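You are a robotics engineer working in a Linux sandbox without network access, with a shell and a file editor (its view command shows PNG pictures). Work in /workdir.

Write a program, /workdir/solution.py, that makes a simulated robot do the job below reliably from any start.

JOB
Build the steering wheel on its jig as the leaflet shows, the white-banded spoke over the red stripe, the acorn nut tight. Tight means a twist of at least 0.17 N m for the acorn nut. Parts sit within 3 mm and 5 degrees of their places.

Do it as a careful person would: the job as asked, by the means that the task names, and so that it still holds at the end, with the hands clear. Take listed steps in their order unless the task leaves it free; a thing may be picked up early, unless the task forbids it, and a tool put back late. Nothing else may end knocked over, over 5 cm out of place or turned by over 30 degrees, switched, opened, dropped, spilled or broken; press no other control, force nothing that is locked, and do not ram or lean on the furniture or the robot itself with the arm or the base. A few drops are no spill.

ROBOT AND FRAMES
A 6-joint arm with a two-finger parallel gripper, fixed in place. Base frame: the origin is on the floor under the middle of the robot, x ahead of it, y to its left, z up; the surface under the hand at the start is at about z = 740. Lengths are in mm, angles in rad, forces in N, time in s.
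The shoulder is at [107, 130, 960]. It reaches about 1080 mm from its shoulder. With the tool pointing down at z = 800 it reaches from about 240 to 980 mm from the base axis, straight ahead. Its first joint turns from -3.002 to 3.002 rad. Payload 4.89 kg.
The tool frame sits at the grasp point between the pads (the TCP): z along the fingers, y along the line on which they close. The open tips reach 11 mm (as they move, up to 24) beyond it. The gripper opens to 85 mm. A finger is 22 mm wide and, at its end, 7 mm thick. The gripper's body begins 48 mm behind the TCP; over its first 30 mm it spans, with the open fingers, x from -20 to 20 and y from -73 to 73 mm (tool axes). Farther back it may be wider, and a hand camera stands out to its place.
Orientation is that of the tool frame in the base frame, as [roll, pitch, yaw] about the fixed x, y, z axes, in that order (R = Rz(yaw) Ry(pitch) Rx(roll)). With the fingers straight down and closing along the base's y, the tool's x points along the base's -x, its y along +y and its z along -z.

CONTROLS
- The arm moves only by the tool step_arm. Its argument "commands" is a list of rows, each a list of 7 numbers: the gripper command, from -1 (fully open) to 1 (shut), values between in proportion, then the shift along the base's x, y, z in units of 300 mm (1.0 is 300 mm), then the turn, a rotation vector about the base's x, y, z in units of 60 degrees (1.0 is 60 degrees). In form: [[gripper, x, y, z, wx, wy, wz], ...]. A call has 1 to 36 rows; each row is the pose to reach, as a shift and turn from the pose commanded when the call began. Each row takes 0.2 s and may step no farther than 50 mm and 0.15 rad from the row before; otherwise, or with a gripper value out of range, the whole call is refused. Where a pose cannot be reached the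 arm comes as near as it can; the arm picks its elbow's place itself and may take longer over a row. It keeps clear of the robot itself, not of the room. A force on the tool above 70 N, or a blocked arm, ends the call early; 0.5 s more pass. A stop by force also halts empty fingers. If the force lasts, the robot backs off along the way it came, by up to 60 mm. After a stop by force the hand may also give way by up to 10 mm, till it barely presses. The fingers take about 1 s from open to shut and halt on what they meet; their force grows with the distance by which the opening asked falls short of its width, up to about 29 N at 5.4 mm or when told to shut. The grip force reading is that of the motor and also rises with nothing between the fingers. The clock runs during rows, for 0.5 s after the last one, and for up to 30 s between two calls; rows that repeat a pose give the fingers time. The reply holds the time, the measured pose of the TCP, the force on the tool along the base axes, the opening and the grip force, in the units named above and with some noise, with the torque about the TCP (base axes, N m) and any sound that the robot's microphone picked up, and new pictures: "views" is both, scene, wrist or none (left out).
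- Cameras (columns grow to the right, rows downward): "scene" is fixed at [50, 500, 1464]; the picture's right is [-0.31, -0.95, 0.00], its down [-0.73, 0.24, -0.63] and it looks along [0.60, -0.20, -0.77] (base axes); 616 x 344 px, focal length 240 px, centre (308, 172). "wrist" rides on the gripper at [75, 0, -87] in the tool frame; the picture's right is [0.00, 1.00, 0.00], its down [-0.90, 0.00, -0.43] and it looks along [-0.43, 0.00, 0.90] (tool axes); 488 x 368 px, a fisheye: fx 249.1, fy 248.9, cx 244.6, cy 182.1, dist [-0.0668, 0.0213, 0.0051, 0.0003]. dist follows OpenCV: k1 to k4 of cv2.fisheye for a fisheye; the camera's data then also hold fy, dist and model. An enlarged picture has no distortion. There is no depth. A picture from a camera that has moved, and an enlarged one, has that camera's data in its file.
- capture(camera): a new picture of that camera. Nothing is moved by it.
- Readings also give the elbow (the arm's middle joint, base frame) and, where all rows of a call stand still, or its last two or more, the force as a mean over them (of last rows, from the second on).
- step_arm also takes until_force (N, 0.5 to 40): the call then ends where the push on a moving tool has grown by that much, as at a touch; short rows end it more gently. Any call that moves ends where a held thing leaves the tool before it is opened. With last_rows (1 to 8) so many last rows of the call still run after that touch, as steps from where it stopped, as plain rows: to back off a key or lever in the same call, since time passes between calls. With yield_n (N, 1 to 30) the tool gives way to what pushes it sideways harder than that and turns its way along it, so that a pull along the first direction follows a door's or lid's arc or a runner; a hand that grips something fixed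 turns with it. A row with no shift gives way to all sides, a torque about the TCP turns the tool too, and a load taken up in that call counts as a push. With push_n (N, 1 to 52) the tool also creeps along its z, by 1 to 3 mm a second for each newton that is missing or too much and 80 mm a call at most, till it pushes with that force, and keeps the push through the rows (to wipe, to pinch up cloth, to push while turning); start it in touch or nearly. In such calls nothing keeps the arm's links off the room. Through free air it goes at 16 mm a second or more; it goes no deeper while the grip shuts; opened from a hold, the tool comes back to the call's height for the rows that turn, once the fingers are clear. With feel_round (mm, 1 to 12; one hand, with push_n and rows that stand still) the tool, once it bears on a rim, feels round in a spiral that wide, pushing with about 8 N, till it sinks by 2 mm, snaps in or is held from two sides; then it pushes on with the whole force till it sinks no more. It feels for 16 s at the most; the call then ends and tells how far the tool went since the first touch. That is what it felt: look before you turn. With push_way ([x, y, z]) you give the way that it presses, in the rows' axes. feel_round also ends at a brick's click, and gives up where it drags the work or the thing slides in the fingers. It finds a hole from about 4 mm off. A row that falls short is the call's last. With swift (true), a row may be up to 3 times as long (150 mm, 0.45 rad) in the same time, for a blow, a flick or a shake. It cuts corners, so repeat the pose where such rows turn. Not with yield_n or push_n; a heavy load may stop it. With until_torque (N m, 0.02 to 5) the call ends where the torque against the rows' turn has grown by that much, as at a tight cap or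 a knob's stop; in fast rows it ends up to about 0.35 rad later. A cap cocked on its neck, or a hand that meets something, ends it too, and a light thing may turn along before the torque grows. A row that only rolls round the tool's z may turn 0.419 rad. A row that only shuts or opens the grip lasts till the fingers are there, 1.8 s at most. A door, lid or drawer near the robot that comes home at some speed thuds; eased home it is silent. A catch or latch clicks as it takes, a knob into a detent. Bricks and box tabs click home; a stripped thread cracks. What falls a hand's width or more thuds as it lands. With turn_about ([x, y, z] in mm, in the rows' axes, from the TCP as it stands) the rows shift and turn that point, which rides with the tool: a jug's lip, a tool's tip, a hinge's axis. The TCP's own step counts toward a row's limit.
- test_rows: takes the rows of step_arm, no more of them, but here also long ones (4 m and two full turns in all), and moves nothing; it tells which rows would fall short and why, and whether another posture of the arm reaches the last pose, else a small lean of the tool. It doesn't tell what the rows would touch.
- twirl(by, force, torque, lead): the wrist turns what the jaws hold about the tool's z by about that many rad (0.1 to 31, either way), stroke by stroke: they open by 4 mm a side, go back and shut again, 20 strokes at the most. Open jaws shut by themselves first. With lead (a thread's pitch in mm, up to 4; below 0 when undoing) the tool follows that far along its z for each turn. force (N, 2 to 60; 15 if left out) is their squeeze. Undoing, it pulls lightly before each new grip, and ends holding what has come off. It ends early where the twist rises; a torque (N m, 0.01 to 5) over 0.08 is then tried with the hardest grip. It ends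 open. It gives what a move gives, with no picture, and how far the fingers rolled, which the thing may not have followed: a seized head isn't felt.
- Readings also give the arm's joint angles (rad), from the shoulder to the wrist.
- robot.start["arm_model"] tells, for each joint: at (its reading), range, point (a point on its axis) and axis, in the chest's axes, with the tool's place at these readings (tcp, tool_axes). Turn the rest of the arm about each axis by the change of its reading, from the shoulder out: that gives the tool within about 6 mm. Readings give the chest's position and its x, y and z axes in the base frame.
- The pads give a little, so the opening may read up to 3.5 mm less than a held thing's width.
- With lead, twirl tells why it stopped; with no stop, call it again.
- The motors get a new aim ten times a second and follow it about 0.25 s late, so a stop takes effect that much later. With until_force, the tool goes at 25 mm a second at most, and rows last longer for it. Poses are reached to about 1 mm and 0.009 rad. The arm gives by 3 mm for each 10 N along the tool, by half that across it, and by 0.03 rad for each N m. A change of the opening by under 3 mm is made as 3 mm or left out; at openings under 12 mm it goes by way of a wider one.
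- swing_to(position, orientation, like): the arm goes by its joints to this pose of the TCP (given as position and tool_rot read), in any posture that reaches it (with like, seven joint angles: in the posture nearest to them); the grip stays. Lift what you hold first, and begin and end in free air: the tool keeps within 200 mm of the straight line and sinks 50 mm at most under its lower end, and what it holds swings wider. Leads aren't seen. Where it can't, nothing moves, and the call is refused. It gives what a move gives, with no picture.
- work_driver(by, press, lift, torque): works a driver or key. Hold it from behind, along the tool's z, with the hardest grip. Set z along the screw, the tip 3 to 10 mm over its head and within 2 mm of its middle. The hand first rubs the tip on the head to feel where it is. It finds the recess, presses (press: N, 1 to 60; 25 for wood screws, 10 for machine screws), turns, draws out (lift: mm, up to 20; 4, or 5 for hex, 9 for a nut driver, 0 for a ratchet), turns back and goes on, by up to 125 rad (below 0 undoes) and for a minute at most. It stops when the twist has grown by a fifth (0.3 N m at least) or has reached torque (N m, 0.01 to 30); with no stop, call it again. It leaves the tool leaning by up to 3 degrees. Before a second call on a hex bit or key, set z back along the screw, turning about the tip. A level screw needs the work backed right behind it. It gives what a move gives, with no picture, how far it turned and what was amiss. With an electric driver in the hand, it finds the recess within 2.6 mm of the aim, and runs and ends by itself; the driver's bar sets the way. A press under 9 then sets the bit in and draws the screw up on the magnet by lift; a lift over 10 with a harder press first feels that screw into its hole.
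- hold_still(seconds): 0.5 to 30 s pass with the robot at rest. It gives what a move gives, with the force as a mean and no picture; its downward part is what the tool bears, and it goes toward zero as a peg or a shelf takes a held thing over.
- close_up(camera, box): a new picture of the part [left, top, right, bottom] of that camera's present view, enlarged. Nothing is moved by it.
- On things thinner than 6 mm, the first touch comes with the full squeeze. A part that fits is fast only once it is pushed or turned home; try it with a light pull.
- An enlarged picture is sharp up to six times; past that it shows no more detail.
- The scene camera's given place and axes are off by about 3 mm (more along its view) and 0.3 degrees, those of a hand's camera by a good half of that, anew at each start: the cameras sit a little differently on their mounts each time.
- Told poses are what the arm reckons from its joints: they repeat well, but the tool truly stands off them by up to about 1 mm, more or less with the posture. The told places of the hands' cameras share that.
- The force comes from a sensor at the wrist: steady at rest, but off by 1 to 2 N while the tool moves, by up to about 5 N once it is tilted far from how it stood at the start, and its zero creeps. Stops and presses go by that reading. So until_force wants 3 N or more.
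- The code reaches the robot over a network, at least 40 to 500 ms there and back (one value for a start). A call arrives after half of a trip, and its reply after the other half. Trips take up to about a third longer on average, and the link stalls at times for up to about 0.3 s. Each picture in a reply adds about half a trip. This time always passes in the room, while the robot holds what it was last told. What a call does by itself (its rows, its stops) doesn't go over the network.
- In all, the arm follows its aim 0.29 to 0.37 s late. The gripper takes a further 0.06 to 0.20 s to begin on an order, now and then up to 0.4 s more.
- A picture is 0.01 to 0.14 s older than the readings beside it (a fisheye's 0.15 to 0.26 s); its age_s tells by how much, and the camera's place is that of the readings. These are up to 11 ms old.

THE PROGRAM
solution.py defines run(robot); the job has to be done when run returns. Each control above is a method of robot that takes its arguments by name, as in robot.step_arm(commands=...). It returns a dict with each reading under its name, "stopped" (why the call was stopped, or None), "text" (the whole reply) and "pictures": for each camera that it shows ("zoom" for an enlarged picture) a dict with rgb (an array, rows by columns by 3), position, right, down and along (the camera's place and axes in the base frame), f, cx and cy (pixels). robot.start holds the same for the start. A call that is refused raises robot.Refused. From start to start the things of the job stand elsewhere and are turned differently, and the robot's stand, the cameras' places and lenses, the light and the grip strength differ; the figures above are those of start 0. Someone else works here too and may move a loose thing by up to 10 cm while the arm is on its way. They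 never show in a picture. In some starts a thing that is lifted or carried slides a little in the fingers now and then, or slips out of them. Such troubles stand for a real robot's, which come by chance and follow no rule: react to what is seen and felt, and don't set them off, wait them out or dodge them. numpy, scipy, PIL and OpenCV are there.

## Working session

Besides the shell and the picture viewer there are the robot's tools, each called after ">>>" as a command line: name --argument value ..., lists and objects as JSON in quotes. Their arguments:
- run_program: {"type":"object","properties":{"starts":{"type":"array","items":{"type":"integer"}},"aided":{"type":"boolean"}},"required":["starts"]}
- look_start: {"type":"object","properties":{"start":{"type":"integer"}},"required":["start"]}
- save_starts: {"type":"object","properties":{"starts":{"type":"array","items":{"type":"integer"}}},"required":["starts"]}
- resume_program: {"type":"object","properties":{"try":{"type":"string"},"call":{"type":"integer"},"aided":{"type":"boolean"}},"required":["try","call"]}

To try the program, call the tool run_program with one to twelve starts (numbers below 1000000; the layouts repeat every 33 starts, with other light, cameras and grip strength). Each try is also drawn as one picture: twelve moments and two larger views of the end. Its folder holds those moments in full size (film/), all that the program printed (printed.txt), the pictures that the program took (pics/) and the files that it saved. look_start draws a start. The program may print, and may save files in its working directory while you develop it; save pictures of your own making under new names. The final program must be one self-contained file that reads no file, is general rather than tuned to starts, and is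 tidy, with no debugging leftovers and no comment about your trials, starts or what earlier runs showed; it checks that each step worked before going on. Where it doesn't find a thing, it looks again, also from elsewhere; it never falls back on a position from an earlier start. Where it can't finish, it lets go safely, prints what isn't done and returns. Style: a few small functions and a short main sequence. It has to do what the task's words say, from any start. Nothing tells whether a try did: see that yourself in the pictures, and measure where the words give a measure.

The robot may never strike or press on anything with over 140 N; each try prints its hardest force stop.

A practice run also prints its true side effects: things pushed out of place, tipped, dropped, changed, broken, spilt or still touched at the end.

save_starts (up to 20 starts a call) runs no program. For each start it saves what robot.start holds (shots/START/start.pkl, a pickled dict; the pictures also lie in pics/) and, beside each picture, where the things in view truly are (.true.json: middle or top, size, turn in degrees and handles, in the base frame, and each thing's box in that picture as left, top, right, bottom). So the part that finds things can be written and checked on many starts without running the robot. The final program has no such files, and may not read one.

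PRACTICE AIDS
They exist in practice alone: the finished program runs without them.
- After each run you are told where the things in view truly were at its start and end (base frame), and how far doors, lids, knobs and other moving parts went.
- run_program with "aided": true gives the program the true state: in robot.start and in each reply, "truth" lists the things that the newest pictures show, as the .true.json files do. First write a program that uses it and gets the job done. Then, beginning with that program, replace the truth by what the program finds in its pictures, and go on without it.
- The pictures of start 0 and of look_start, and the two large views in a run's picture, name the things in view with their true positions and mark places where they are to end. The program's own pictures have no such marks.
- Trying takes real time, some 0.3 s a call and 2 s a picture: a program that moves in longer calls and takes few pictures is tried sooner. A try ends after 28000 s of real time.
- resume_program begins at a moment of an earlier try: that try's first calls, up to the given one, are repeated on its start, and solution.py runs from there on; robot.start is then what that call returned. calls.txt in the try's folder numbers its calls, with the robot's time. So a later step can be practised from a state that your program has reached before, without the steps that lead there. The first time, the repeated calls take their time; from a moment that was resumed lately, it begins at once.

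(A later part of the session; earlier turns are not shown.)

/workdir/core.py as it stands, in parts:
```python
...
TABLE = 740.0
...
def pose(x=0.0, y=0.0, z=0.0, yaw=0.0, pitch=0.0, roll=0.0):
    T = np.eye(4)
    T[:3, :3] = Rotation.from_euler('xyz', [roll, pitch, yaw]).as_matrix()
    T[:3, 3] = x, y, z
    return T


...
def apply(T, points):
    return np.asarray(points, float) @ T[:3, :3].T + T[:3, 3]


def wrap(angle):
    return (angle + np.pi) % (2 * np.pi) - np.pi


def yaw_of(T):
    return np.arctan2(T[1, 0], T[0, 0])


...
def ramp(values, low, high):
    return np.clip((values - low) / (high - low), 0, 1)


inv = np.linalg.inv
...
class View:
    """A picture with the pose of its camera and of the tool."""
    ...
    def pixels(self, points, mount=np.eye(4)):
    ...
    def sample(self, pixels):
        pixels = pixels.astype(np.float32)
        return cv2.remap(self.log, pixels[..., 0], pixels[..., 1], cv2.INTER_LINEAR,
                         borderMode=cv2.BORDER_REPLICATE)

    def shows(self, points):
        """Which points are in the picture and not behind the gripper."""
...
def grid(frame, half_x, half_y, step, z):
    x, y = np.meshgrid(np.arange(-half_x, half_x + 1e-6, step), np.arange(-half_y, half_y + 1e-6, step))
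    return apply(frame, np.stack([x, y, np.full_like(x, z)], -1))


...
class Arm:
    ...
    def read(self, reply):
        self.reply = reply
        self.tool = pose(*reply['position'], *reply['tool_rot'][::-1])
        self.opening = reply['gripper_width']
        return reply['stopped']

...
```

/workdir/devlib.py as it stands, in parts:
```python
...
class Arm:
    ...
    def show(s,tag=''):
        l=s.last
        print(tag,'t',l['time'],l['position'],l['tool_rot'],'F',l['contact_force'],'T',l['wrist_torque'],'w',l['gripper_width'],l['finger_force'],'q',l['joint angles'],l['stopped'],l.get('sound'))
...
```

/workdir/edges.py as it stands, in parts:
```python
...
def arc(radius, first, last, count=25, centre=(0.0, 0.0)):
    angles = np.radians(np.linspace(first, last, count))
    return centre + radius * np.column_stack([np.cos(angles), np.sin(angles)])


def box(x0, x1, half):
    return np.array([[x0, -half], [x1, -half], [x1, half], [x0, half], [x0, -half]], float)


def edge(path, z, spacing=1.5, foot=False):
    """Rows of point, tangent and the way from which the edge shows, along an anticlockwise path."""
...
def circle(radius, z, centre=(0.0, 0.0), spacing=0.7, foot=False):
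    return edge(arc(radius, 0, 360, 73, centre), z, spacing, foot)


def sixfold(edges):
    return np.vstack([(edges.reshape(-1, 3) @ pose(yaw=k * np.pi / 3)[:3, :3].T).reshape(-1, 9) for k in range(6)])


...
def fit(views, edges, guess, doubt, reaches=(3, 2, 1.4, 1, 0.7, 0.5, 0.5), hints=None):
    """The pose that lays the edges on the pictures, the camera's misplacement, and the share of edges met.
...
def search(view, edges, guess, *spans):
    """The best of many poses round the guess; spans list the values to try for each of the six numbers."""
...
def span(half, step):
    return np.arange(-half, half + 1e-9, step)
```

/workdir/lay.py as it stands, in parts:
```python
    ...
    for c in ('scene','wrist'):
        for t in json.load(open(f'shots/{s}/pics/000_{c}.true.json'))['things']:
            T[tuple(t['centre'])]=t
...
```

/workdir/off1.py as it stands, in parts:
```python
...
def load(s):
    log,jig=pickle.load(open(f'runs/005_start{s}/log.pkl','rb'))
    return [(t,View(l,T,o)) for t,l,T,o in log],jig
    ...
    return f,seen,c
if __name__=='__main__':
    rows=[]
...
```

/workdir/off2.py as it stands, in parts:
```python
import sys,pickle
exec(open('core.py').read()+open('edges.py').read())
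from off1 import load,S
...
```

>>> run_program --starts '[0]'

```text
start 0: the program ran to its end; ended at 51 s after 33 calls; force stops 0; side effects: none; picture: runs/006_start0/film.png
truly, at the start (base frame, mm): king spoke middle [297.0, 492.0, 749.0], turned 135.0 degrees; wheel spoke middle [348.0, 511.0, 749.0], turned 133.0 degrees; wheel spoke middle [411.0, 340.0, 749.0], turned -111.0 degrees; wheel spoke middle [381.0, 699.0, 749.0], turned 43.0 degrees; wheel spoke middle [533.0, 563.0, 749.0], turned 140.0 degrees; wheel spoke middle [231.0, 427.0, 749.0], turned 155.0 degrees; rim felloe middle [601.0, 76.0, 749.0], turned 13.0 degrees; rim felloe middle [822.0, -156.0, 749.0], turned 44.0 degrees; rim felloe middle [717.0, -36.0, 749.0], turned -14.0 degrees; rim felloe middle [942.0, 142.0, 749.0], turned 159.0 degrees; rim felloe middle [745.0, 122.0, 749.0], turned 32.0 degrees; rim felloe middle [882.0, 1.0, 749.0], turned -123.0 degrees; hub plate middle [787.0, 292.0, 748.0], turned 15.0 degrees; acorn nut middle [1038.0, 86.0, 753.0], turned -149.0 degrees
truly, at the end (base frame, mm): king spoke middle [297.0, 492.0, 749.0], turned 135.0 degrees; wheel spoke middle [348.0, 511.0, 749.0], turned 133.0 degrees; wheel spoke middle [411.0, 340.0, 749.0], turned -111.0 degrees; wheel spoke middle [381.0, 699.0, 749.0], turned 43.0 degrees; wheel spoke middle [533.0, 563.0, 749.0], turned 140.0 degrees; wheel spoke middle [231.0, 427.0, 749.0], turned 155.0 degrees; rim felloe middle [601.0, 76.0, 749.0], turned 13.0 degrees; rim felloe middle [822.0, -156.0, 749.0], turned 44.0 degrees; rim felloe middle [717.0, -36.0, 749.0], turned -14.0 degrees; rim felloe middle [745.0, 122.0, 749.0], turned 32.0 degrees; rim felloe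 middle [882.0, 1.0, 749.0], turned -123.0 degrees; hub plate middle [787.0, 292.0, 748.0], turned 15.0 degrees; leaflet middle [779.0, 596.0, 873.0], turned -53.0 degrees
far [-0.6 -0.1  0.2] [ 3. -0. -5.] 3.6
same [-0.5 -0.4  0.3] [ 3. -1. -7.] 1.1
down30 [-0.5 -0.2 -0.5] [ 3. -0. -7.] 1.0
x+.3 [-0.8 -0.2 -0.4] [ 3. -1. -7.] 1.0
x+.3 [ 0.  -0.6 -0.2] [ 3. -1. -7.] 1.1
x+.3 [-0.3 -0.6 -0.2] [ 3. -1. -7.] 1.0
yaw [-0.3 -0.6 -0.2] [ 3. -1. -4.] 1.1
yaw [-0.3 -0.6 -0.2] [ 3. -1. -1.] 1.0
down6 [-0.5 -0.6  0.1] [ 3. -0. -1.] 1.4
down6 [-0.3 -0.6  0. ] [ 3. -1. -1.] 1.5
down6 [-0.3 -0.1 -0.2] [ 3. -1. -1.] 1.4
far [ 0.2 -0.4 -0.2] [ 1. -5. -2.] 5.7
same [ 0.2 -0.3 -0.3] [-1. -4. -0.] 1.0
down30 [-0.1  0.   0.4] [ 0.  0. -2.] 1.0
x+.3 [-0.4  0.1  0.5] [0. 0. 0.] 1.1
x+.3 [ 0.2 -0.3  0.4] [0. 0. 0.] 1.0
x+.3 [-0.1 -0.3  0.4] [0. 0. 0.] 1.0
yaw [-0.1 -0.3  0.4] [0. 0. 3.] 1.1
yaw [-0.1 -0.3  0.4] [0. 0. 6.] 1.0
down6 [-0.2 -0.5  0.1] [0. 0. 6.] 1.5
down6 [-0.4 -0.6 -0.4] [0. 0. 6.] 1.4
down6 [-0.2 -0.4  0.1] [0. 0. 6.] 1.4
far [ 0.   0.1 -0.1] [-5.  0. -5.] 7.5
same [0.1 0.  0. ] [-3.  1. -5.] 1.0
down30 [ 0.1 -0.1  0.2] [2. 1. 4.] 1.0
x+.3 [-0.2 -0.1  0.3] [2. 1. 4.] 1.1
x+.3 [-0.5 -0.1  0.3] [2. 1. 4.] 1.0
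x+.3 [ 0.  -0.5  0.1] [2. 1. 4.] 1.0
yaw [ 0.  -0.5  0.1] [ 2.  1. -2.] 1.1
yaw [ 0.  -0.5  0.1] [2. 1. 1.] 1.0
down6 [ 0.  -0.4 -0.3] [2. 1. 1.] 1.5
down6 [ 0.1 -0.4  0.5] [2. 1. 1.] 1.4
down6 [ 0.2 -0.3  0.2] [2. 1. 1.] 1.5
```

```bash
cd /workdir; cat > parts.py <<'E'


# ---------------------------------------------------------------- the parts (z = 0 is the underside)

class Kind:
    """outline and edges give its shape; spots are where and how the tool can stand on it, the best first.

    The jaws close to width, on faces that end at top, with their tips at floor; key is the hole to be lined up.
    """

    def __init__(self, name, outline, height, edges, spots, width, top, floor, key=(0, 0, 0)):
        self.name, self.height, self.edges, self.spots = name, height, np.vstack(edges), spots
        self.width, self.top, self.floor, self.key = width, top, floor, key
        self.outline = edge(np.vstack([outline, outline[:1]]), 0, 3)[:, :3]


class Part:
    def __init__(self, kind, T):
        self.kind, self.pose, self.king = kind, T, False

    def outline(self):
        return apply(self.pose, self.kind.outline)


def spoke_kind():
    side = np.array([[-87.5, 9], [-53, 9], [-51, 7], [-42, 5.5], [-33, 8], [-18, 5.7], [-13, 7], [-11.5, 9], [30, 9],
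                     [32, 7], [42, 5.7], [60, 7.6], [72, 8.3], [82.5, 6.8], [87.5, 2.6]])
    edges = [edge(box(-87.5, -53, 9), 18), edge(box(-11.5, 30, 9), 18), circle(3.5, 18, (-72, 0), 0.4),
             edge([[-53, 9], [-87.5, 9], [-87.5, -9], [-53, -9]], 0, 3, True),
             edge([[30, 9], [-11.5, 9]], 0, 3, True), edge([[-11.5, -9], [30, -9]], 0, 3, True),
             edge(np.vstack([[[68, 8.1]], side[-3:], side[:-4:-1] * [1, -1], [[68, -8.1]]]), 9, 2)]
    spots = [pose(x, 0, 0, yaw) for x in (9, 0, 19) for yaw in (np.pi, 0)]
    return Kind('spoke', np.vstack([side * [1, -1], side[::-1]]), 18, edges, spots, 18, 18, 9.7, (-72, 0, 0))


def felloe_kind():
    def bow(radius, first, last):
        return arc(radius, first, last, 25, (-114, 0))

    outline = np.vstack([bow(130, -29.75, 29.75), bow(98, 29.75, -29.75)])
    foot = np.vstack([bow(130, 5, 29.75), bow(98, 29.75, 6.5)])
    edges = [edge(np.vstack([outline, outline[:1]]), 18, 3), edge(foot, 0, 5, True), edge(foot[::-1] * [1, -1], 0, 5, True),
             edge(bow(121, -29, 29), 18, 2), edge(bow(125, -29, 29), 18, 2)]
    edges += [circle(4.1, 18, centre, 0.5) for centre in arc(114, -17, 17, 2, (-114, 0))]
    spots = [pose(-114) @ pose(yaw=np.radians(angle)) @ pose(114, 0, 0, yaw)
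             for angle in (0, 8, -8, 16, -16, 23, -23) for yaw in (np.pi / 2, -np.pi / 2)]
    return Kind('felloe', outline, 18, edges, spots, 32, 18, 9.7)


def plate_kind():
    edges = [circle(47, 4, spacing=3), circle(18, 14.5, spacing=1.5), circle(6.5, 15, spacing=0.5)]
    spots = [pose(yaw=angle) for angle in np.radians(np.arange(0, 360, 15))]
    return Kind('hub plate', arc(47, 0, 350, 36), 15, edges, spots, 36, 15, 6)


def nut_kind():
    corners = arc(12 / np.cos(np.pi / 6), 30, 390, 7)
    shoulder = edge(corners, 15, 0.8, True)
    shoulder[:, 8] = 0.6
    spots = [pose(yaw=angle) for angle in np.radians(np.arange(30, 390, 60))]
    return Kind('acorn nut', corners[:-1], 26, [shoulder, edge(corners, 0, 0.8, True)], spots, 24, 15, 4)


SPOKE, FELLOE, PLATE, NUT = spoke_kind(), felloe_kind(), plate_kind(), nut_kind()
JIG_EDGES = sixfold(np.vstack([circle(2.5, 34, (33, 0)), edge(arc(47, 16, 44), 37, 2),
                               edge(arc(98, 7, 53, 5), 29, 3), edge(arc(130, 6, 54, 5), 29, 3),
                               *(circle(3.5, 40, centre, 1) for centre in arc(114, -17, 17, 2))]))


# ---------------------------------------------------------------- finding parts

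CELL = 2.0
MAP_SIZE = (450.0, 780.0)
BENCH_FRONT = -226.0


def cells(jig, points):
    """Column and row of points on the bench's map, which has the jig in its middle and x along the stripe."""
    return (apply(inv(jig), points)[..., :2] + MAP_SIZE) / CELL


def tint(view, jig, points):
    """How much redder and how much yellower than the bare bench the view shows the points."""
    bench = grid(jig, 200, 640, 10, 0).reshape(-1, 3)
    bench = bench[view.shows(bench) & (np.linalg.norm(bench - jig[:3, 3], axis=1) > 160)]
    bench = bench[np.argsort(np.linalg.norm(bench - view.camera[:3, 3], axis=1))[:1200]]
    bare = np.median(-np.diff(view.sample(view.pixels(bench[None]))), (0, 1)) if len(bench) else 0
    return -np.diff(view.sample(view.pixels(points))) - bare


def chart(views, jig):
    """The views' tints laid on the bench's map, and the cells that they show."""
    points = grid(jig, *MAP_SIZE, CELL, 15)
    total, weight = np.zeros((*points.shape[:2], 2)), np.zeros(points.shape[:2])
    for view in views:
        sight = view.camera[:3, 3] - points
        steep = sight[..., 2] / np.linalg.norm(sight, axis=-1)
        trust = view.shows(points) * (steep > 0.55) * steep ** 10
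        total += tint(view, jig, points) * trust[..., None]
        weight += trust
    return (total / np.maximum(weight, 1e-9)[..., None]).astype(np.float32), weight > 0


def disc(radius):
    return cv2.getStructuringElement(cv2.MORPH_ELLIPSE, (2 * int(radius / CELL) + 1,) * 2)


def fill(image, corners, value):
    return cv2.fillPoly(image, [np.round(corners * 8).astype(np.int32)], value, shift=3)


def shapes(kind, marks, open_cells):
    """Places where the kind's outline stands out in the marks: (score, column, row, yaw), the best first."""
    half = int((np.linalg.norm(kind.outline, axis=1).max() + 12) / CELL)
    best, turns = np.zeros_like(marks), np.zeros_like(marks)
    for yaw in np.radians(np.arange(0, {SPOKE: 180, FELLOE: 360}.get(kind, 1), 4)):
        inside = fill(np.zeros((2 * half + 1,) * 2, np.uint8), apply(pose(yaw=yaw), kind.outline)[:, :2] / CELL + half, 1)
        around = cv2.dilate(inside, disc(10)) - cv2.dilate(inside, disc(4))
        score = cv2.filter2D(marks, -1, inside / inside.sum() - 0.8 * around / around.sum(), borderType=cv2.BORDER_CONSTANT)
        turns[score > best] = yaw
        best = np.maximum(best, score)
    rows, columns = np.nonzero((best == cv2.dilate(best, disc(14))) & (best > 0.5) & open_cells)
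    return [(best[r, c], c, r, turns[r, c]) for r, c in zip(rows, columns)]


def detect(tints, open_cells, jig):
    """The parts that lie in the open cells of the map."""
    if not open_cells.any():
        return []
    left, top, width, height = cv2.boundingRect(open_cells.astype(np.uint8))
    window = np.s_[top:top + height, left:left + width]
    red, yellow = np.moveaxis(tints[window], -1, 0)
    brass = ramp(yellow, 0.3, 0.45) * open_cells[window]
    wood = np.maximum(ramp(red, 0.07, 0.17), ramp(-yellow, 0.06, 0.12)) * open_cells[window]
    found = [(score + bonus, kind, column, row, yaw)
             for kind, marks, bonus in ((PLATE, brass, 1), (FELLOE, wood, 0), (SPOKE, wood, 0), (NUT, brass, 0.2))
             for score, column, row, yaw in shapes(kind, marks.astype(np.float32), open_cells[window])]
    parts, taken = [], ~open_cells
    for score, kind, column, row, yaw in sorted(found, key=lambda item: -item[0]):
        part = Part(kind, jig @ pose(*(np.array([left + column, top + row]) * CELL - MAP_SIZE), 0, yaw))
        area = fill(np.zeros(taken.shape, np.uint8), cells(jig, part.outline()), 1) > 0
        if taken[area].mean() < 0.2:
            part.score = score
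            parts.append(part)
            taken = taken | area
    return parts


def refine(view, jig, part):
    """Sets the lying part's exact pose from the view; gives the share of its edges that were met."""
    kind = part.kind
    turns = {SPOKE: np.r_[span(0.06, 0.03), span(0.06, 0.03) + np.pi], FELLOE: span(0.08, 0.04),
             NUT: span(0.5, 0.1), PLATE: 0}[kind]
    tries = [search(view, kind.edges, part.pose, span(7.5 if kind is SPOKE else 4.5, 1.5), span(4.5, 1.5), 0, 0, 0, turn)[0]
             for turn in np.split(np.atleast_1d(turns), 2 if kind is SPOKE else 1)]
    fits = [fit([view], kind.edges, T, [3, 3, 0.3, 0.001, 0.001, 0.1], (2, 1.4, 1, 0.7, 0.5)) for T in tries]
    T, _, share = max(fits, key=lambda result: result[2])
    part.pose = pose(T[0, 3], T[1, 3], TABLE, yaw_of(T))
    if kind is SPOKE:
        part.king = np.median(tint(view, jig, grid(part.pose @ pose(54), 6, 4, 1, 14))[..., 0]) < 0.08
    return share
E
cat > off4.py <<'E'
import sys,pickle,json,time
exec(open('core.py').read()+open('edges.py').read()+open('parts.py').read())
from off1 import S
def load(s):
    log,jig=pickle.load(open(f'runs/005_start{s}/log.pkl','rb'))
    return [(t,View(l,T,o)) for t,l,T,o in log],jig
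def truth(s):
    T={}
    for c in ('scene','wrist'):
        for t in json.load(open(f'shots/{s}/pics/000_{c}.true.json'))['things']: T[tuple(t['centre'])]=t
    return list(T.values())
def calib(vs,jig):
    H=[]
    for v in vs:
        T,sh0=search(v,JIG_EDGES,jig,span(9,1.5),span(9,1.5),span(3,3),0,0,span(0.04,0.02))
        H.append(fit([v],JIG_EDGES,T,[3,3,3,.005,.005,.03])[0])
    T=pose(*H[0][:2,3],TABLE,yaw_of(H[0]))
    return fit(vs,JIG_EDGES,T,[5,5,.05,.002,.002,.05,1.5,1.5,2.5,.004,.004,.004],(2,2,1.4,1,.7,.5,.5),H)
if __name__=='__main__':
  for s in S:
    V,jig=load(s)
    jig,m,sh=calib([v for t,v in V if t in('jig','top')],jig); jig=pose(*jig[:2,3],TABLE,yaw_of(jig))
    for t,v in V: v.camera=v.camera@m
    vs=[v for t,v in V if t=='survey']; t0=time.time()
    tints,seen=chart(vs,jig)
    L=grid(pose(),*MAP_SIZE,CELL,0)
    op=seen&(np.hypot(L[...,0],L[...,1])>152)&(L[...,0]>BENCH_FRONT)&(np.abs(L[...,1])<680)
    parts=detect(tints,op,jig); t1=time.time()
    out=f'{s} {jig[:2,3].round(1)} {m[:3,3].round(1)} {sh:.2f} n={len(parts)}'; TT=truth(s); es=[];sc=[]
    for p in parts:
        v=min(vs,key=lambda v:np.linalg.norm(v.camera[:2,3]-p.pose[:2,3])+1e3*(1-v.shows(p.outline()).mean()))
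        sh=refine(v,jig,p); c=apply(p.pose,[-6.5 if p.kind is FELLOE else 0,0,0])
        t=min(TT,key=lambda t:np.linalg.norm(c[:2]-t['centre'][:2])); e=np.linalg.norm(c[:2]-t['centre'][:2]); a=np.degrees(wrap(yaw_of(p.pose)-np.radians(t['yaw'])))
        if p.kind is NUT: a=(a+30)%60-30
        if p.kind is PLATE: a=0
        if e>2.5 or abs(a)>3 or p.king!=(t['name']=='king spoke') or p.kind.name not in t['name']: out+=f'\n    {p.kind.name} {apply(inv(jig),c)[:2].round()} sc{p.score:.2f} sh{sh:.2f} e{e:.1f} a{a:.0f} k{p.king} {t["name"]}'
        else: es.append(sh);sc.append(p.score)
    print(out,f'| min sh {min(es):.2f} sc {min(sc):.2f} {t1-t0:.1f}s {time.time()-t1:.1f}s')
E
python3 off4.py
```

```text
1 [617.9 261.8] [ 0.9 -0.6 -0.8] 0.84 n=19
    acorn nut [218. -29.] sc1.04 sh0.71 e3.6 a14 kFalse acorn nut
    acorn nut [358. 175.] sc0.89 sh0.63 e178.9 a-27 kFalse wheel spoke
    spoke [181. 191.] sc0.87 sh0.74 e3.0 a0 kFalse wheel spoke
    spoke [-158.   65.] sc0.86 sh0.81 e2.9 a-0 kFalse wheel spoke
    spoke [ 368. -181.] sc0.65 sh0.36 e205.9 a-90 kTrue hub plate
    felloe [421.  50.] sc0.64 sh0.10 e219.1 a-134 kFalse acorn nut
    spoke [ 434. -101.] sc0.60 sh0.05 e231.0 a164 kTrue acorn nut
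    felloe [296. -29.] sc0.54 sh0.20 e80.4 a93 kFalse acorn nut | min sh 0.52 sc 0.62 1.0s 0.9s
2 [546.9 333.1] [ 1.8  1.8 -1.9] 0.84 n=19
    acorn nut [-212. -436.] sc0.95 sh0.60 e2.4 a27 kFalse acorn nut
    spoke [-137.  307.] sc0.89 sh0.76 e2.8 a0 kFalse wheel spoke
    acorn nut [359. 194.] sc0.82 sh0.44 e206.3 a27 kFalse wheel spoke
    felloe [421.  69.] sc0.68 sh0.11 e260.7 a136 kFalse rim felloe
    spoke [ 366. -163.] sc0.66 sh0.40 e221.4 a145 kTrue rim felloe
    spoke [445. -77.] sc0.61 sh0.10 e264.9 a-116 kTrue rim felloe
    felloe [ 266. -120.] sc0.58 sh0.24 e116.5 a-30 kFalse rim felloe
    felloe [294. -13.] sc0.57 sh0.17 e113.1 a-0 kFalse rim felloe | min sh 0.50 sc 0.59 1.0s 0.9s
3 [509.8 298.4] [-1.   1.2 -4.6] 0.83 n=20
    acorn nut [372.  83.] sc0.80 sh0.76 e242.6 a4 kFalse wheel spoke
    felloe [435. 104.] sc0.71 sh0.33 e297.5 a176 kFalse wheel spoke
    felloe [432. -25.] sc0.71 sh0.18 e328.1 a-60 kFalse hub plate
    spoke [ 433. -222.] sc0.65 sh0.21 e286.9 a-157 kTrue hub plate
    felloe [ 293. -226.] sc0.60 sh0.31 e150.4 a131 kFalse hub plate
    felloe [ 295. -119.] sc0.54 sh0.20 e163.1 a101 kFalse hub plate | min sh 0.70 sc 0.57 1.0s 0.9s
4 [650.8 157. ] [-1.   1.3 -0.1] 0.86 n=20
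    acorn nut [357.  34.] sc0.80 sh0.54 e226.1 a2 kFalse wheel spoke
    acorn nut [347.  69.] sc0.78 sh0.46 e202.9 a-3 kFalse wheel spoke
    felloe [434.  67.] sc0.73 sh0.30 e286.8 a-158 kFalse wheel spoke
    felloe [433. -57.] sc0.72 sh0.16 e338.2 a-161 kFalse wheel spoke
    felloe [ 299. -255.] sc0.59 sh0.28 e193.6 a147 kFalse hub plate
    felloe [ 301. -154.] sc0.56 sh0.22 e184.5 a122 kFalse hub plate
    felloe [ 430. -183.] sc0.56 sh0.20 e311.0 a142 kFalse hub plate | min sh 0.69 sc 0.51 1.0s 0.9s
5 [546.5 264.3] [-2.3 -0.1 -1. ] 0.85 n=18
    felloe [  91. -496.] sc0.97 sh0.73 e3.2 a-0 kFalse rim felloe
    acorn nut [363. 216.] sc0.92 sh0.64 e140.2 a27 kFalse leaflet
    acorn nut [ -42. -345.] sc0.84 sh0.64 e3.4 a-22 kFalse acorn nut
    acorn nut [344. 238.] sc0.82 sh0.43 e162.6 a7 kFalse leaflet
    felloe [431. 226.] sc0.55 sh0.27 e168.7 a99 kFalse leaflet
    spoke [442. -37.] sc0.51 sh0.28 e143.2 a-173 kTrue leaflet | min sh 0.59 sc 0.66 1.0s 0.8s
7 [617.1 192. ] [ 1.9  1.2 -3. ] 0.84 n=22
    hub plate [-174.  -92.] sc1.80 sh0.58 e3.0 a0 kFalse hub plate
    acorn nut [ 208. -350.] sc0.99 sh0.59 e149.4 a13 kFalse rim felloe
    acorn nut [335.  79.] sc0.84 sh0.61 e230.2 a-16 kFalse wheel spoke
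    spoke [ 449. -200.] sc0.64 sh0.17 e353.6 a-173 kTrue rim felloe
    felloe [ 281. -230.] sc0.60 sh0.21 e182.9 a-66 kFalse rim felloe
    felloe [395. 102.] sc0.56 sh0.16 e265.5 a141 kFalse wheel spoke
    felloe [436. -32.] sc0.55 sh0.35 e380.0 a88 kFalse wheel spoke
    felloe [ 284. -129.] sc0.54 sh0.20 e220.1 a-52 kFalse rim felloe
    felloe [ 391. -193.] sc0.53 sh0.20 e298.0 a146 kFalse rim felloe
    felloe [407. -99.] sc0.50 sh0.15 e342.3 a-48 kFalse rim felloe | min sh 0.50 sc 0.50 1.0s 1.0s
8 [580.5 157.5] [ 0.5  1.1 -3.3] 0.88 n=16
    acorn nut [ 242. -335.] sc1.04 sh0.68 e1.3 a11 kFalse acorn nut
    felloe [   6. -498.] sc0.96 sh0.76 e2.9 a-1 kFalse rim felloe
    acorn nut [374. 162.] sc0.93 sh0.71 e224.9 a10 kFalse wheel spoke
    spoke [437.   4.] sc0.54 sh0.23 e353.8 a-70 kTrue hub plate | min sh 0.67 sc 0.61 1.0s 0.8s
12 [652.6 369.9] [-1.3  1.1 -4.1] 0.87 n=23
    acorn nut [313. 177.] sc0.95 sh0.68 e144.6 a-6 kFalse wheel spoke
    acorn nut [434.  32.] sc0.70 sh0.96 e278.7 a24 kFalse wheel spoke
    spoke [ 359. -176.] sc0.66 sh0.45 e211.1 a68 kTrue hub plate
    spoke [ 444. -104.] sc0.61 sh0.38 e298.0 a-18 kTrue hub plate
    felloe [266. -29.] sc0.60 sh0.30 e168.6 a-84 kFalse hub plate
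    spoke [437. 127.] sc0.59 sh0.41 e262.4 a22 kFalse wheel spoke
    felloe [ 259. -135.] sc0.57 sh0.33 e110.5 a-94 kFalse hub plate
    felloe [396. 207.] sc0.52 sh0.38 e232.9 a-1 kFalse wheel spoke
    felloe [402.  99.] sc0.52 sh0.27 e229.8 a-69 kFalse wheel spoke | min sh 0.63 sc 0.51 1.0s 1.1s
13 [617.  332.7] [ 0.5 -0.5 -1.2] 0.87 n=19
    felloe [-167. -423.] sc0.93 sh0.83 e2.6 a-1 kFalse rim felloe
    spoke [-182.  163.] sc0.91 sh0.88 e2.7 a0 kFalse wheel spoke
    acorn nut [368. 200.] sc0.81 sh0.55 e216.7 a8 kFalse wheel spoke
    acorn nut [365. 233.] sc0.77 sh0.49 e212.7 a1 kFalse wheel spoke
    felloe [247.  -2.] sc0.61 sh0.16 e203.2 a-134 kFalse rim felloe
    felloe [399. -91.] sc0.57 sh0.20 e277.0 a92 kFalse hub plate
    spoke [436. 192.] sc0.53 sh0.43 e285.4 a-2 kTrue wheel spoke
    spoke [446.  -1.] sc0.53 sh0.43 e367.8 a142 kTrue rim felloe | min sh 0.74 sc 0.62 1.0s 1.0s
14 [652.9 297.1] [-1.5  2.4 -1.4] 0.87 n=23
    acorn nut [ 277. -275.] sc1.04 sh0.67 e1.4 a5 kFalse acorn nut
    acorn nut [324. 191.] sc0.98 sh0.53 e179.0 a-0 kFalse wheel spoke
    felloe [-174. -225.] sc0.88 sh0.78 e2.5 a-0 kFalse rim felloe
    spoke [ 371. -161.] sc0.72 sh0.37 e148.2 a-86 kTrue acorn nut
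    acorn nut [443.  51.] sc0.70 sh0.86 e274.9 a7 kFalse wheel spoke
    spoke [445. -72.] sc0.62 sh0.30 e263.7 a5 kTrue acorn nut
    spoke [257. -84.] sc0.61 sh0.38 e171.0 a-142 kTrue hub plate
    felloe [438. 171.] sc0.60 sh0.32 e276.2 a88 kFalse wheel spoke
    felloe [280. -15.] sc0.58 sh0.28 e154.8 a119 kFalse wheel spoke
    felloe [394.  73.] sc0.54 sh0.19 e223.2 a-89 kFalse wheel spoke
    spoke [374. 228.] sc0.53 sh0.49 e191.0 a-49 kTrue wheel spoke | min sh 0.63 sc 0.57 1.0s 1.1s
17 [579.1 156.7] [ 0.1  0.5 -1.3] 0.87 n=19
    hub plate [ 104. -195.] sc1.84 sh0.91 e3.0 a0 kFalse hub plate
    felloe [ 261. -332.] sc0.95 sh0.79 e3.5 a1 kFalse rim felloe
    acorn nut [376. 154.] sc0.93 sh0.72 e228.7 a19 kFalse wheel spoke
    acorn nut [  77. -423.] sc0.90 sh0.72 e3.3 a3 kFalse acorn nut
    spoke [237. 340.] sc0.89 sh0.88 e3.1 a1 kFalse wheel spoke
    spoke [200. -63.] sc0.87 sh0.85 e3.3 a0 kFalse wheel spoke
    spoke [ 362. -199.] sc0.62 sh0.38 e167.8 a151 kTrue rim felloe
    spoke [ 434. -129.] sc0.62 sh0.24 e241.6 a-8 kTrue wheel spoke
    felloe [311. -46.] sc0.53 sh0.20 e111.4 a-65 kFalse wheel spoke
    felloe [ 283. -145.] sc0.52 sh0.25 e114.3 a-98 kFalse wheel spoke
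    spoke [ -77. -251.] sc0.51 sh0.40 e14.9 a93 kTrue rim felloe | min sh 0.66 sc 0.69 1.0s 1.0s
18 [616.4 332.6] [-2.4 -1.2 -0.6] 0.84 n=21
    acorn nut [  74. -303.] sc0.95 sh0.75 e1.5 a4 kFalse acorn nut
    spoke [-137.  318.] sc0.90 sh0.84 e2.8 a-0 kFalse wheel spoke
    felloe [-148. -136.] sc0.87 sh0.76 e2.7 a0 kFalse rim felloe
    acorn nut [356. 215.] sc0.82 sh0.60 e175.4 a1 kFalse wheel spoke
    felloe [439. 197.] sc0.71 sh0.36 e254.4 a98 kFalse wheel spoke
    felloe [263. -97.] sc0.62 sh0.33 e154.0 a-40 kFalse hub plate
    spoke [442. -65.] sc0.61 sh0.18 e324.0 a-133 kTrue hub plate
    felloe [278.   7.] sc0.60 sh0.28 e186.4 a-62 kFalse wheel spoke
    felloe [417.  95.] sc0.57 sh0.19 e242.2 a71 kFalse wheel spoke
    spoke [ 361. -145.] sc0.54 sh0.52 e221.1 a-46 kTrue hub plate | min sh 0.67 sc 0.53 1.0s 1.0s
```

```bash
cd /workdir && ls && cat core.py
```

```text
core.py
devlib.py
edges.py
jigs.pkl
lay.py
lay2.py
m.png
main_look.py
meas1.py
meas2.py
off1.py
off2.py
off3.py
off4.py
parts.py
pics
runs
shots
solution.py
start0
tile.py
"""Builds the steering wheel on its jig: king spoke, five spokes, six felloes, hub plate, acorn nut."""
import cv2
import numpy as np
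from scipy.spatial.transform import Rotation

TABLE = 740.0
FIRST_AXIS = np.array([60.0, 0.0, 960.0])
UPPER_ARM, FOREARM, WRIST_SIDE, WRIST_OUT, TOOL_LENGTH = 425.0, 392.0, 133.0, 100.0, 242.0
ROLL_RANGE = 3.04


class Trouble(Exception):
    """A step did not work."""


# ---------------------------------------------------------------- poses

def pose(x=0.0, y=0.0, z=0.0, yaw=0.0, pitch=0.0, roll=0.0):
    T = np.eye(4)
    T[:3, :3] = Rotation.from_euler('xyz', [roll, pitch, yaw]).as_matrix()
    T[:3, 3] = x, y, z
    return T


def nudge(change):
    T = np.eye(4)
    T[:3, :3] = cv2.Rodrigues(np.array(change[3:6], float))[0]
    T[:3, 3] = change[:3]
    return T


def apply(T, points):
    return np.asarray(points, float) @ T[:3, :3].T + T[:3, 3]


def wrap(angle):
    return (angle + np.pi) % (2 * np.pi) - np.pi


def yaw_of(T):
    return np.arctan2(T[1, 0], T[0, 0])


def at_height(T, z):
    return pose(z=z - T[2, 3]) @ T


def ramp(values, low, high):
    return np.clip((values - low) / (high - low), 0, 1)


inv = np.linalg.inv
DOWN = pose(roll=np.pi)


def posture(T):
    """The arm's stretch (1 is straight) and its last joint's angle for a tool pose."""
    wrist = T[:3, 3] - TOOL_LENGTH * T[:3, 2] - FIRST_AXIS
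    swing = np.arctan2(wrist[1], wrist[0]) - np.arcsin(min(1, WRIST_SIDE / np.hypot(*wrist[:2])))
    side = np.array([-np.sin(swing), np.cos(swing), 0])
    out = np.cross(T[:3, 2], side)
    out /= np.linalg.norm(out)
    stretch = np.linalg.norm(wrist - WRIST_OUT * out - WRIST_SIDE * side) / (UPPER_ARM + FOREARM)
    return stretch, np.arctan2(out @ T[:3, 1], -out @ T[:3, 0])


def reachable(T, spare=0.0):
    stretch, roll = posture(T)
    return stretch < 0.992 and abs(roll) < ROLL_RANGE - spare


def tip_length(opening):
    """How far the finger tips stand beyond the TCP."""
    return np.sqrt(57.0 ** 2 - (opening / 2 - 5.5) ** 2) - 32.7


# ---------------------------------------------------------------- pictures

class View:
    """A picture with the pose of its camera and of the tool."""

    def __init__(self, picture, tool=None, opening=None):
        self.lens = picture
        self.rgb = picture['rgb']
        self.camera = np.eye(4)
        self.camera[:3] = np.column_stack([picture[key] for key in ('right', 'down', 'along', 'position')])
        self.tool, self.opening = tool, opening
        self.log = np.log(cv2.GaussianBlur(self.rgb.astype(np.float32), (0, 0), 0.7) + 12)

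    def pixels(self, points, mount=np.eye(4)):
        x, y, z = np.moveaxis(apply(inv(self.camera @ mount), points), -1, 0)
        lens = self.lens
        if lens.get('model') == 'fisheye':
            radius = np.hypot(x, y) + 1e-9
            angle = np.minimum(np.arctan2(radius, z), 1.5)
            scale, corner = angle * np.polyval([*lens['dist'][::-1], 1], angle ** 2) / radius, 0.5
        else:
            scale, corner = 1 / np.maximum(z, 1), 0.0
        return np.stack([lens['cx'] + lens['f'] * x * scale,
                         lens['cy'] + lens.get('fy', lens['f']) * y * scale], -1) - corner

    def sample(self, pixels):
        pixels = pixels.astype(np.float32)
        return cv2.remap(self.log, pixels[..., 0], pixels[..., 1], cv2.INTER_LINEAR,
                         borderMode=cv2.BORDER_REPLICATE)

    def shows(self, points):
        """Which points are in the picture and not behind the gripper."""
        pixels = self.pixels(points)
        size = np.array(self.rgb.shape[1::-1])
        seen = ((pixels > 3) & (pixels < size - 4)).all(-1)
        if self.tool is None:
            return seen
        if self.lens.get('model') == 'fisheye':
            seen &= np.linalg.norm(pixels - [self.lens['cx'], self.lens['cy']], axis=-1) < self.lens['f']
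        eye = apply(inv(self.tool), self.camera[:3, 3])
        ray = apply(inv(self.tool), points) - eye
        for x in (21, 13, 4, -4, -13):
            part = (x - eye[0]) / np.minimum(ray[..., 0], -1e-3)
            y, z = np.abs(eye[1] + part * ray[..., 1]), eye[2] + part * ray[..., 2]
            gap = np.minimum(self.opening / 2 - 1.5, 10 + 0.8 * (z + 46))
            end = tip_length(self.opening) + 2 if x < 20 else -12
            seen &= ~((part < 1) & (z < end) & ((y > gap) | (z < -44)))
        return seen


def grid(frame, half_x, half_y, step, z):
    x, y = np.meshgrid(np.arange(-half_x, half_x + 1e-6, step), np.arange(-half_y, half_y + 1e-6, step))
    return apply(frame, np.stack([x, y, np.full_like(x, z)], -1))


# ---------------------------------------------------------------- the arm

class Arm:
    def __init__(self, robot):
        self.robot = robot
        self.grip = -1.0
        self.mount = np.eye(4)
        self.read(robot.start)

    def read(self, reply):
        self.reply = reply
        self.tool = pose(*reply['position'], *reply['tool_rot'][::-1])
        self.opening = reply['gripper_width']
        return reply['stopped']

    def follow(self, poses, **options):
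        """Runs through tool poses, one a row; gives the reason if it was stopped."""
        for first in range(0, len(poses), 36):
            rows = []
            for T in poses[first:first + 36]:
                turn = Rotation.from_matrix(T[:3, :3] @ self.tool[:3, :3].T).as_rotvec()
                rows.append([self.grip, *((T - self.tool)[:3, 3] / 300).tolist(), *(turn / np.radians(60)).tolist()])
            if self.read(self.robot.step_arm(commands=rows, **options)):
                return self.reply['stopped']

    def move(self, *goals, step=35.0, rest=1, **options):
        """Goes in straight lines through the goals, rolling the way that the last joint allows."""
        poses = [self.tool]
        for goal in goals:
            poses += line(poses[-1], goal, step)
        return self.follow(poses[1:] + poses[-1:] * rest, **options)

    def fingers(self, opening):
        self.grip = float(np.clip(1 - opening / 42.5, -1, 1))
        return self.follow([self.tool] * 2)

    def view(self, picture):
        view = View(picture, self.tool, self.opening)
        view.camera = view.camera @ self.mount
        return view

    def look(self):
        return self.view(self.robot.capture(camera='wrist')['pictures']['wrist'])

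    def zoom(self, wide, points):
        """An enlarged picture of the points, of which the present wide view tells the place."""
        pixels = wide.pixels(points)
        size = wide.rgb.shape[1::-1]
        box = np.r_[np.clip(pixels.min(0) - 8, 0, np.subtract(size, 40)), np.clip(pixels.max(0) + 8, 40, size)]
        return self.view(self.robot.close_up(camera='wrist', box=[int(v) for v in box])['pictures']['zoom'])


def line(start, goal, step):
    """Poses from start to goal that a row each can take."""
    roll = posture(start)[1], posture(goal)[1]
    bare = [T @ pose(yaw=-angle) for T, angle in zip((start, goal), roll)]
    turn = Rotation.from_matrix(bare[0][:3, :3].T @ bare[1][:3, :3]).as_rotvec()
    spin = np.linalg.norm(turn + [0, 0, roll[1] - roll[0]]) + 0.3 * np.linalg.norm(turn[:2])
    count = int(max(1, np.ceil(np.linalg.norm((goal - start)[:3, 3]) / step), np.ceil(spin / 0.125)))
    poses = []
    for part in np.arange(1, count + 1) / count:
        T = bare[0] @ nudge([0, 0, 0, *(turn * part)]) @ pose(yaw=roll[0] + (roll[1] - roll[0]) * part)
        T[:3, 3] = start[:3, 3] + (goal - start)[:3, 3] * part
        poses.append(T)
    return poses


# ---------------------------------------------------------------- the jig

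def spot_jig(view):
    """The middle of the wooden ring with the brass hub in it, roughly."""
    points = grid(pose(500, 0), 600, 1000, 3, TABLE + 24)
    colour = view.sample(view.pixels(points))
    seen = view.shows(points)
    red = np.clip(colour[..., 0] - colour[..., 1], 0, 0.5) * seen
    yellow = np.clip(colour[..., 1] - colour[..., 2], 0, 0.8) * seen
    radius = np.linalg.norm(grid(pose(), 132, 132, 3, 0), axis=-1)

    def ring(inner, outer):
        band = (radius > inner) & (radius < outer)
        return band / band.sum()

    score = np.minimum(cv2.filter2D(red, -1, ring(100, 128) - ring(55, 88)),
                       cv2.filter2D(yellow, -1, ring(10, 45) - ring(55, 88)))
    best = np.unravel_index(score.argmax(), score.shape)
    return points[best][:2] if score[best] > 0.12 else None


def stripe_way(view, middle):
    angles = np.radians(np.arange(360))
    radii = np.arange(58, 88, 4.0)[:, None]
    points = np.stack([middle[0] + radii * np.cos(angles), middle[1] + radii * np.sin(angles),
                       np.full((len(radii), 360), TABLE + 12)], -1)
    colour = view.sample(view.pixels(points))
    red = ((colour[..., 0] + colour[..., 2] - 2 * colour[..., 1]) * view.shows(points)).mean(0)
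    red = np.convolve(np.tile(red - np.median(red), 3), np.ones(25) / 25, 'same')[360:720]
    return angles[red.argmax()] if red.max() > 0.3 else None


def over(point, height, yaw, ahead=45.0):
    """The tool pose that puts the point in the clear middle of the hand camera's view."""
    T = pose(point[0], point[1], height, yaw) @ pose(x=-ahead) @ DOWN
    while posture(T)[0] > 0.98:
        inward = (FIRST_AXIS - T[:3, 3]) * [1, 1, 0]
        T = pose(*(10 * inward / np.linalg.norm(inward))) @ T
    return T


def facing_robot(point):
    """The tool yaw at which the last joint stands mid-range."""
    way = np.asarray(point[:2]) - FIRST_AXIS[:2]
    return np.arctan2(way[1], way[0]) - np.arcsin(WRIST_SIDE / np.hypot(*way)) + np.pi
```

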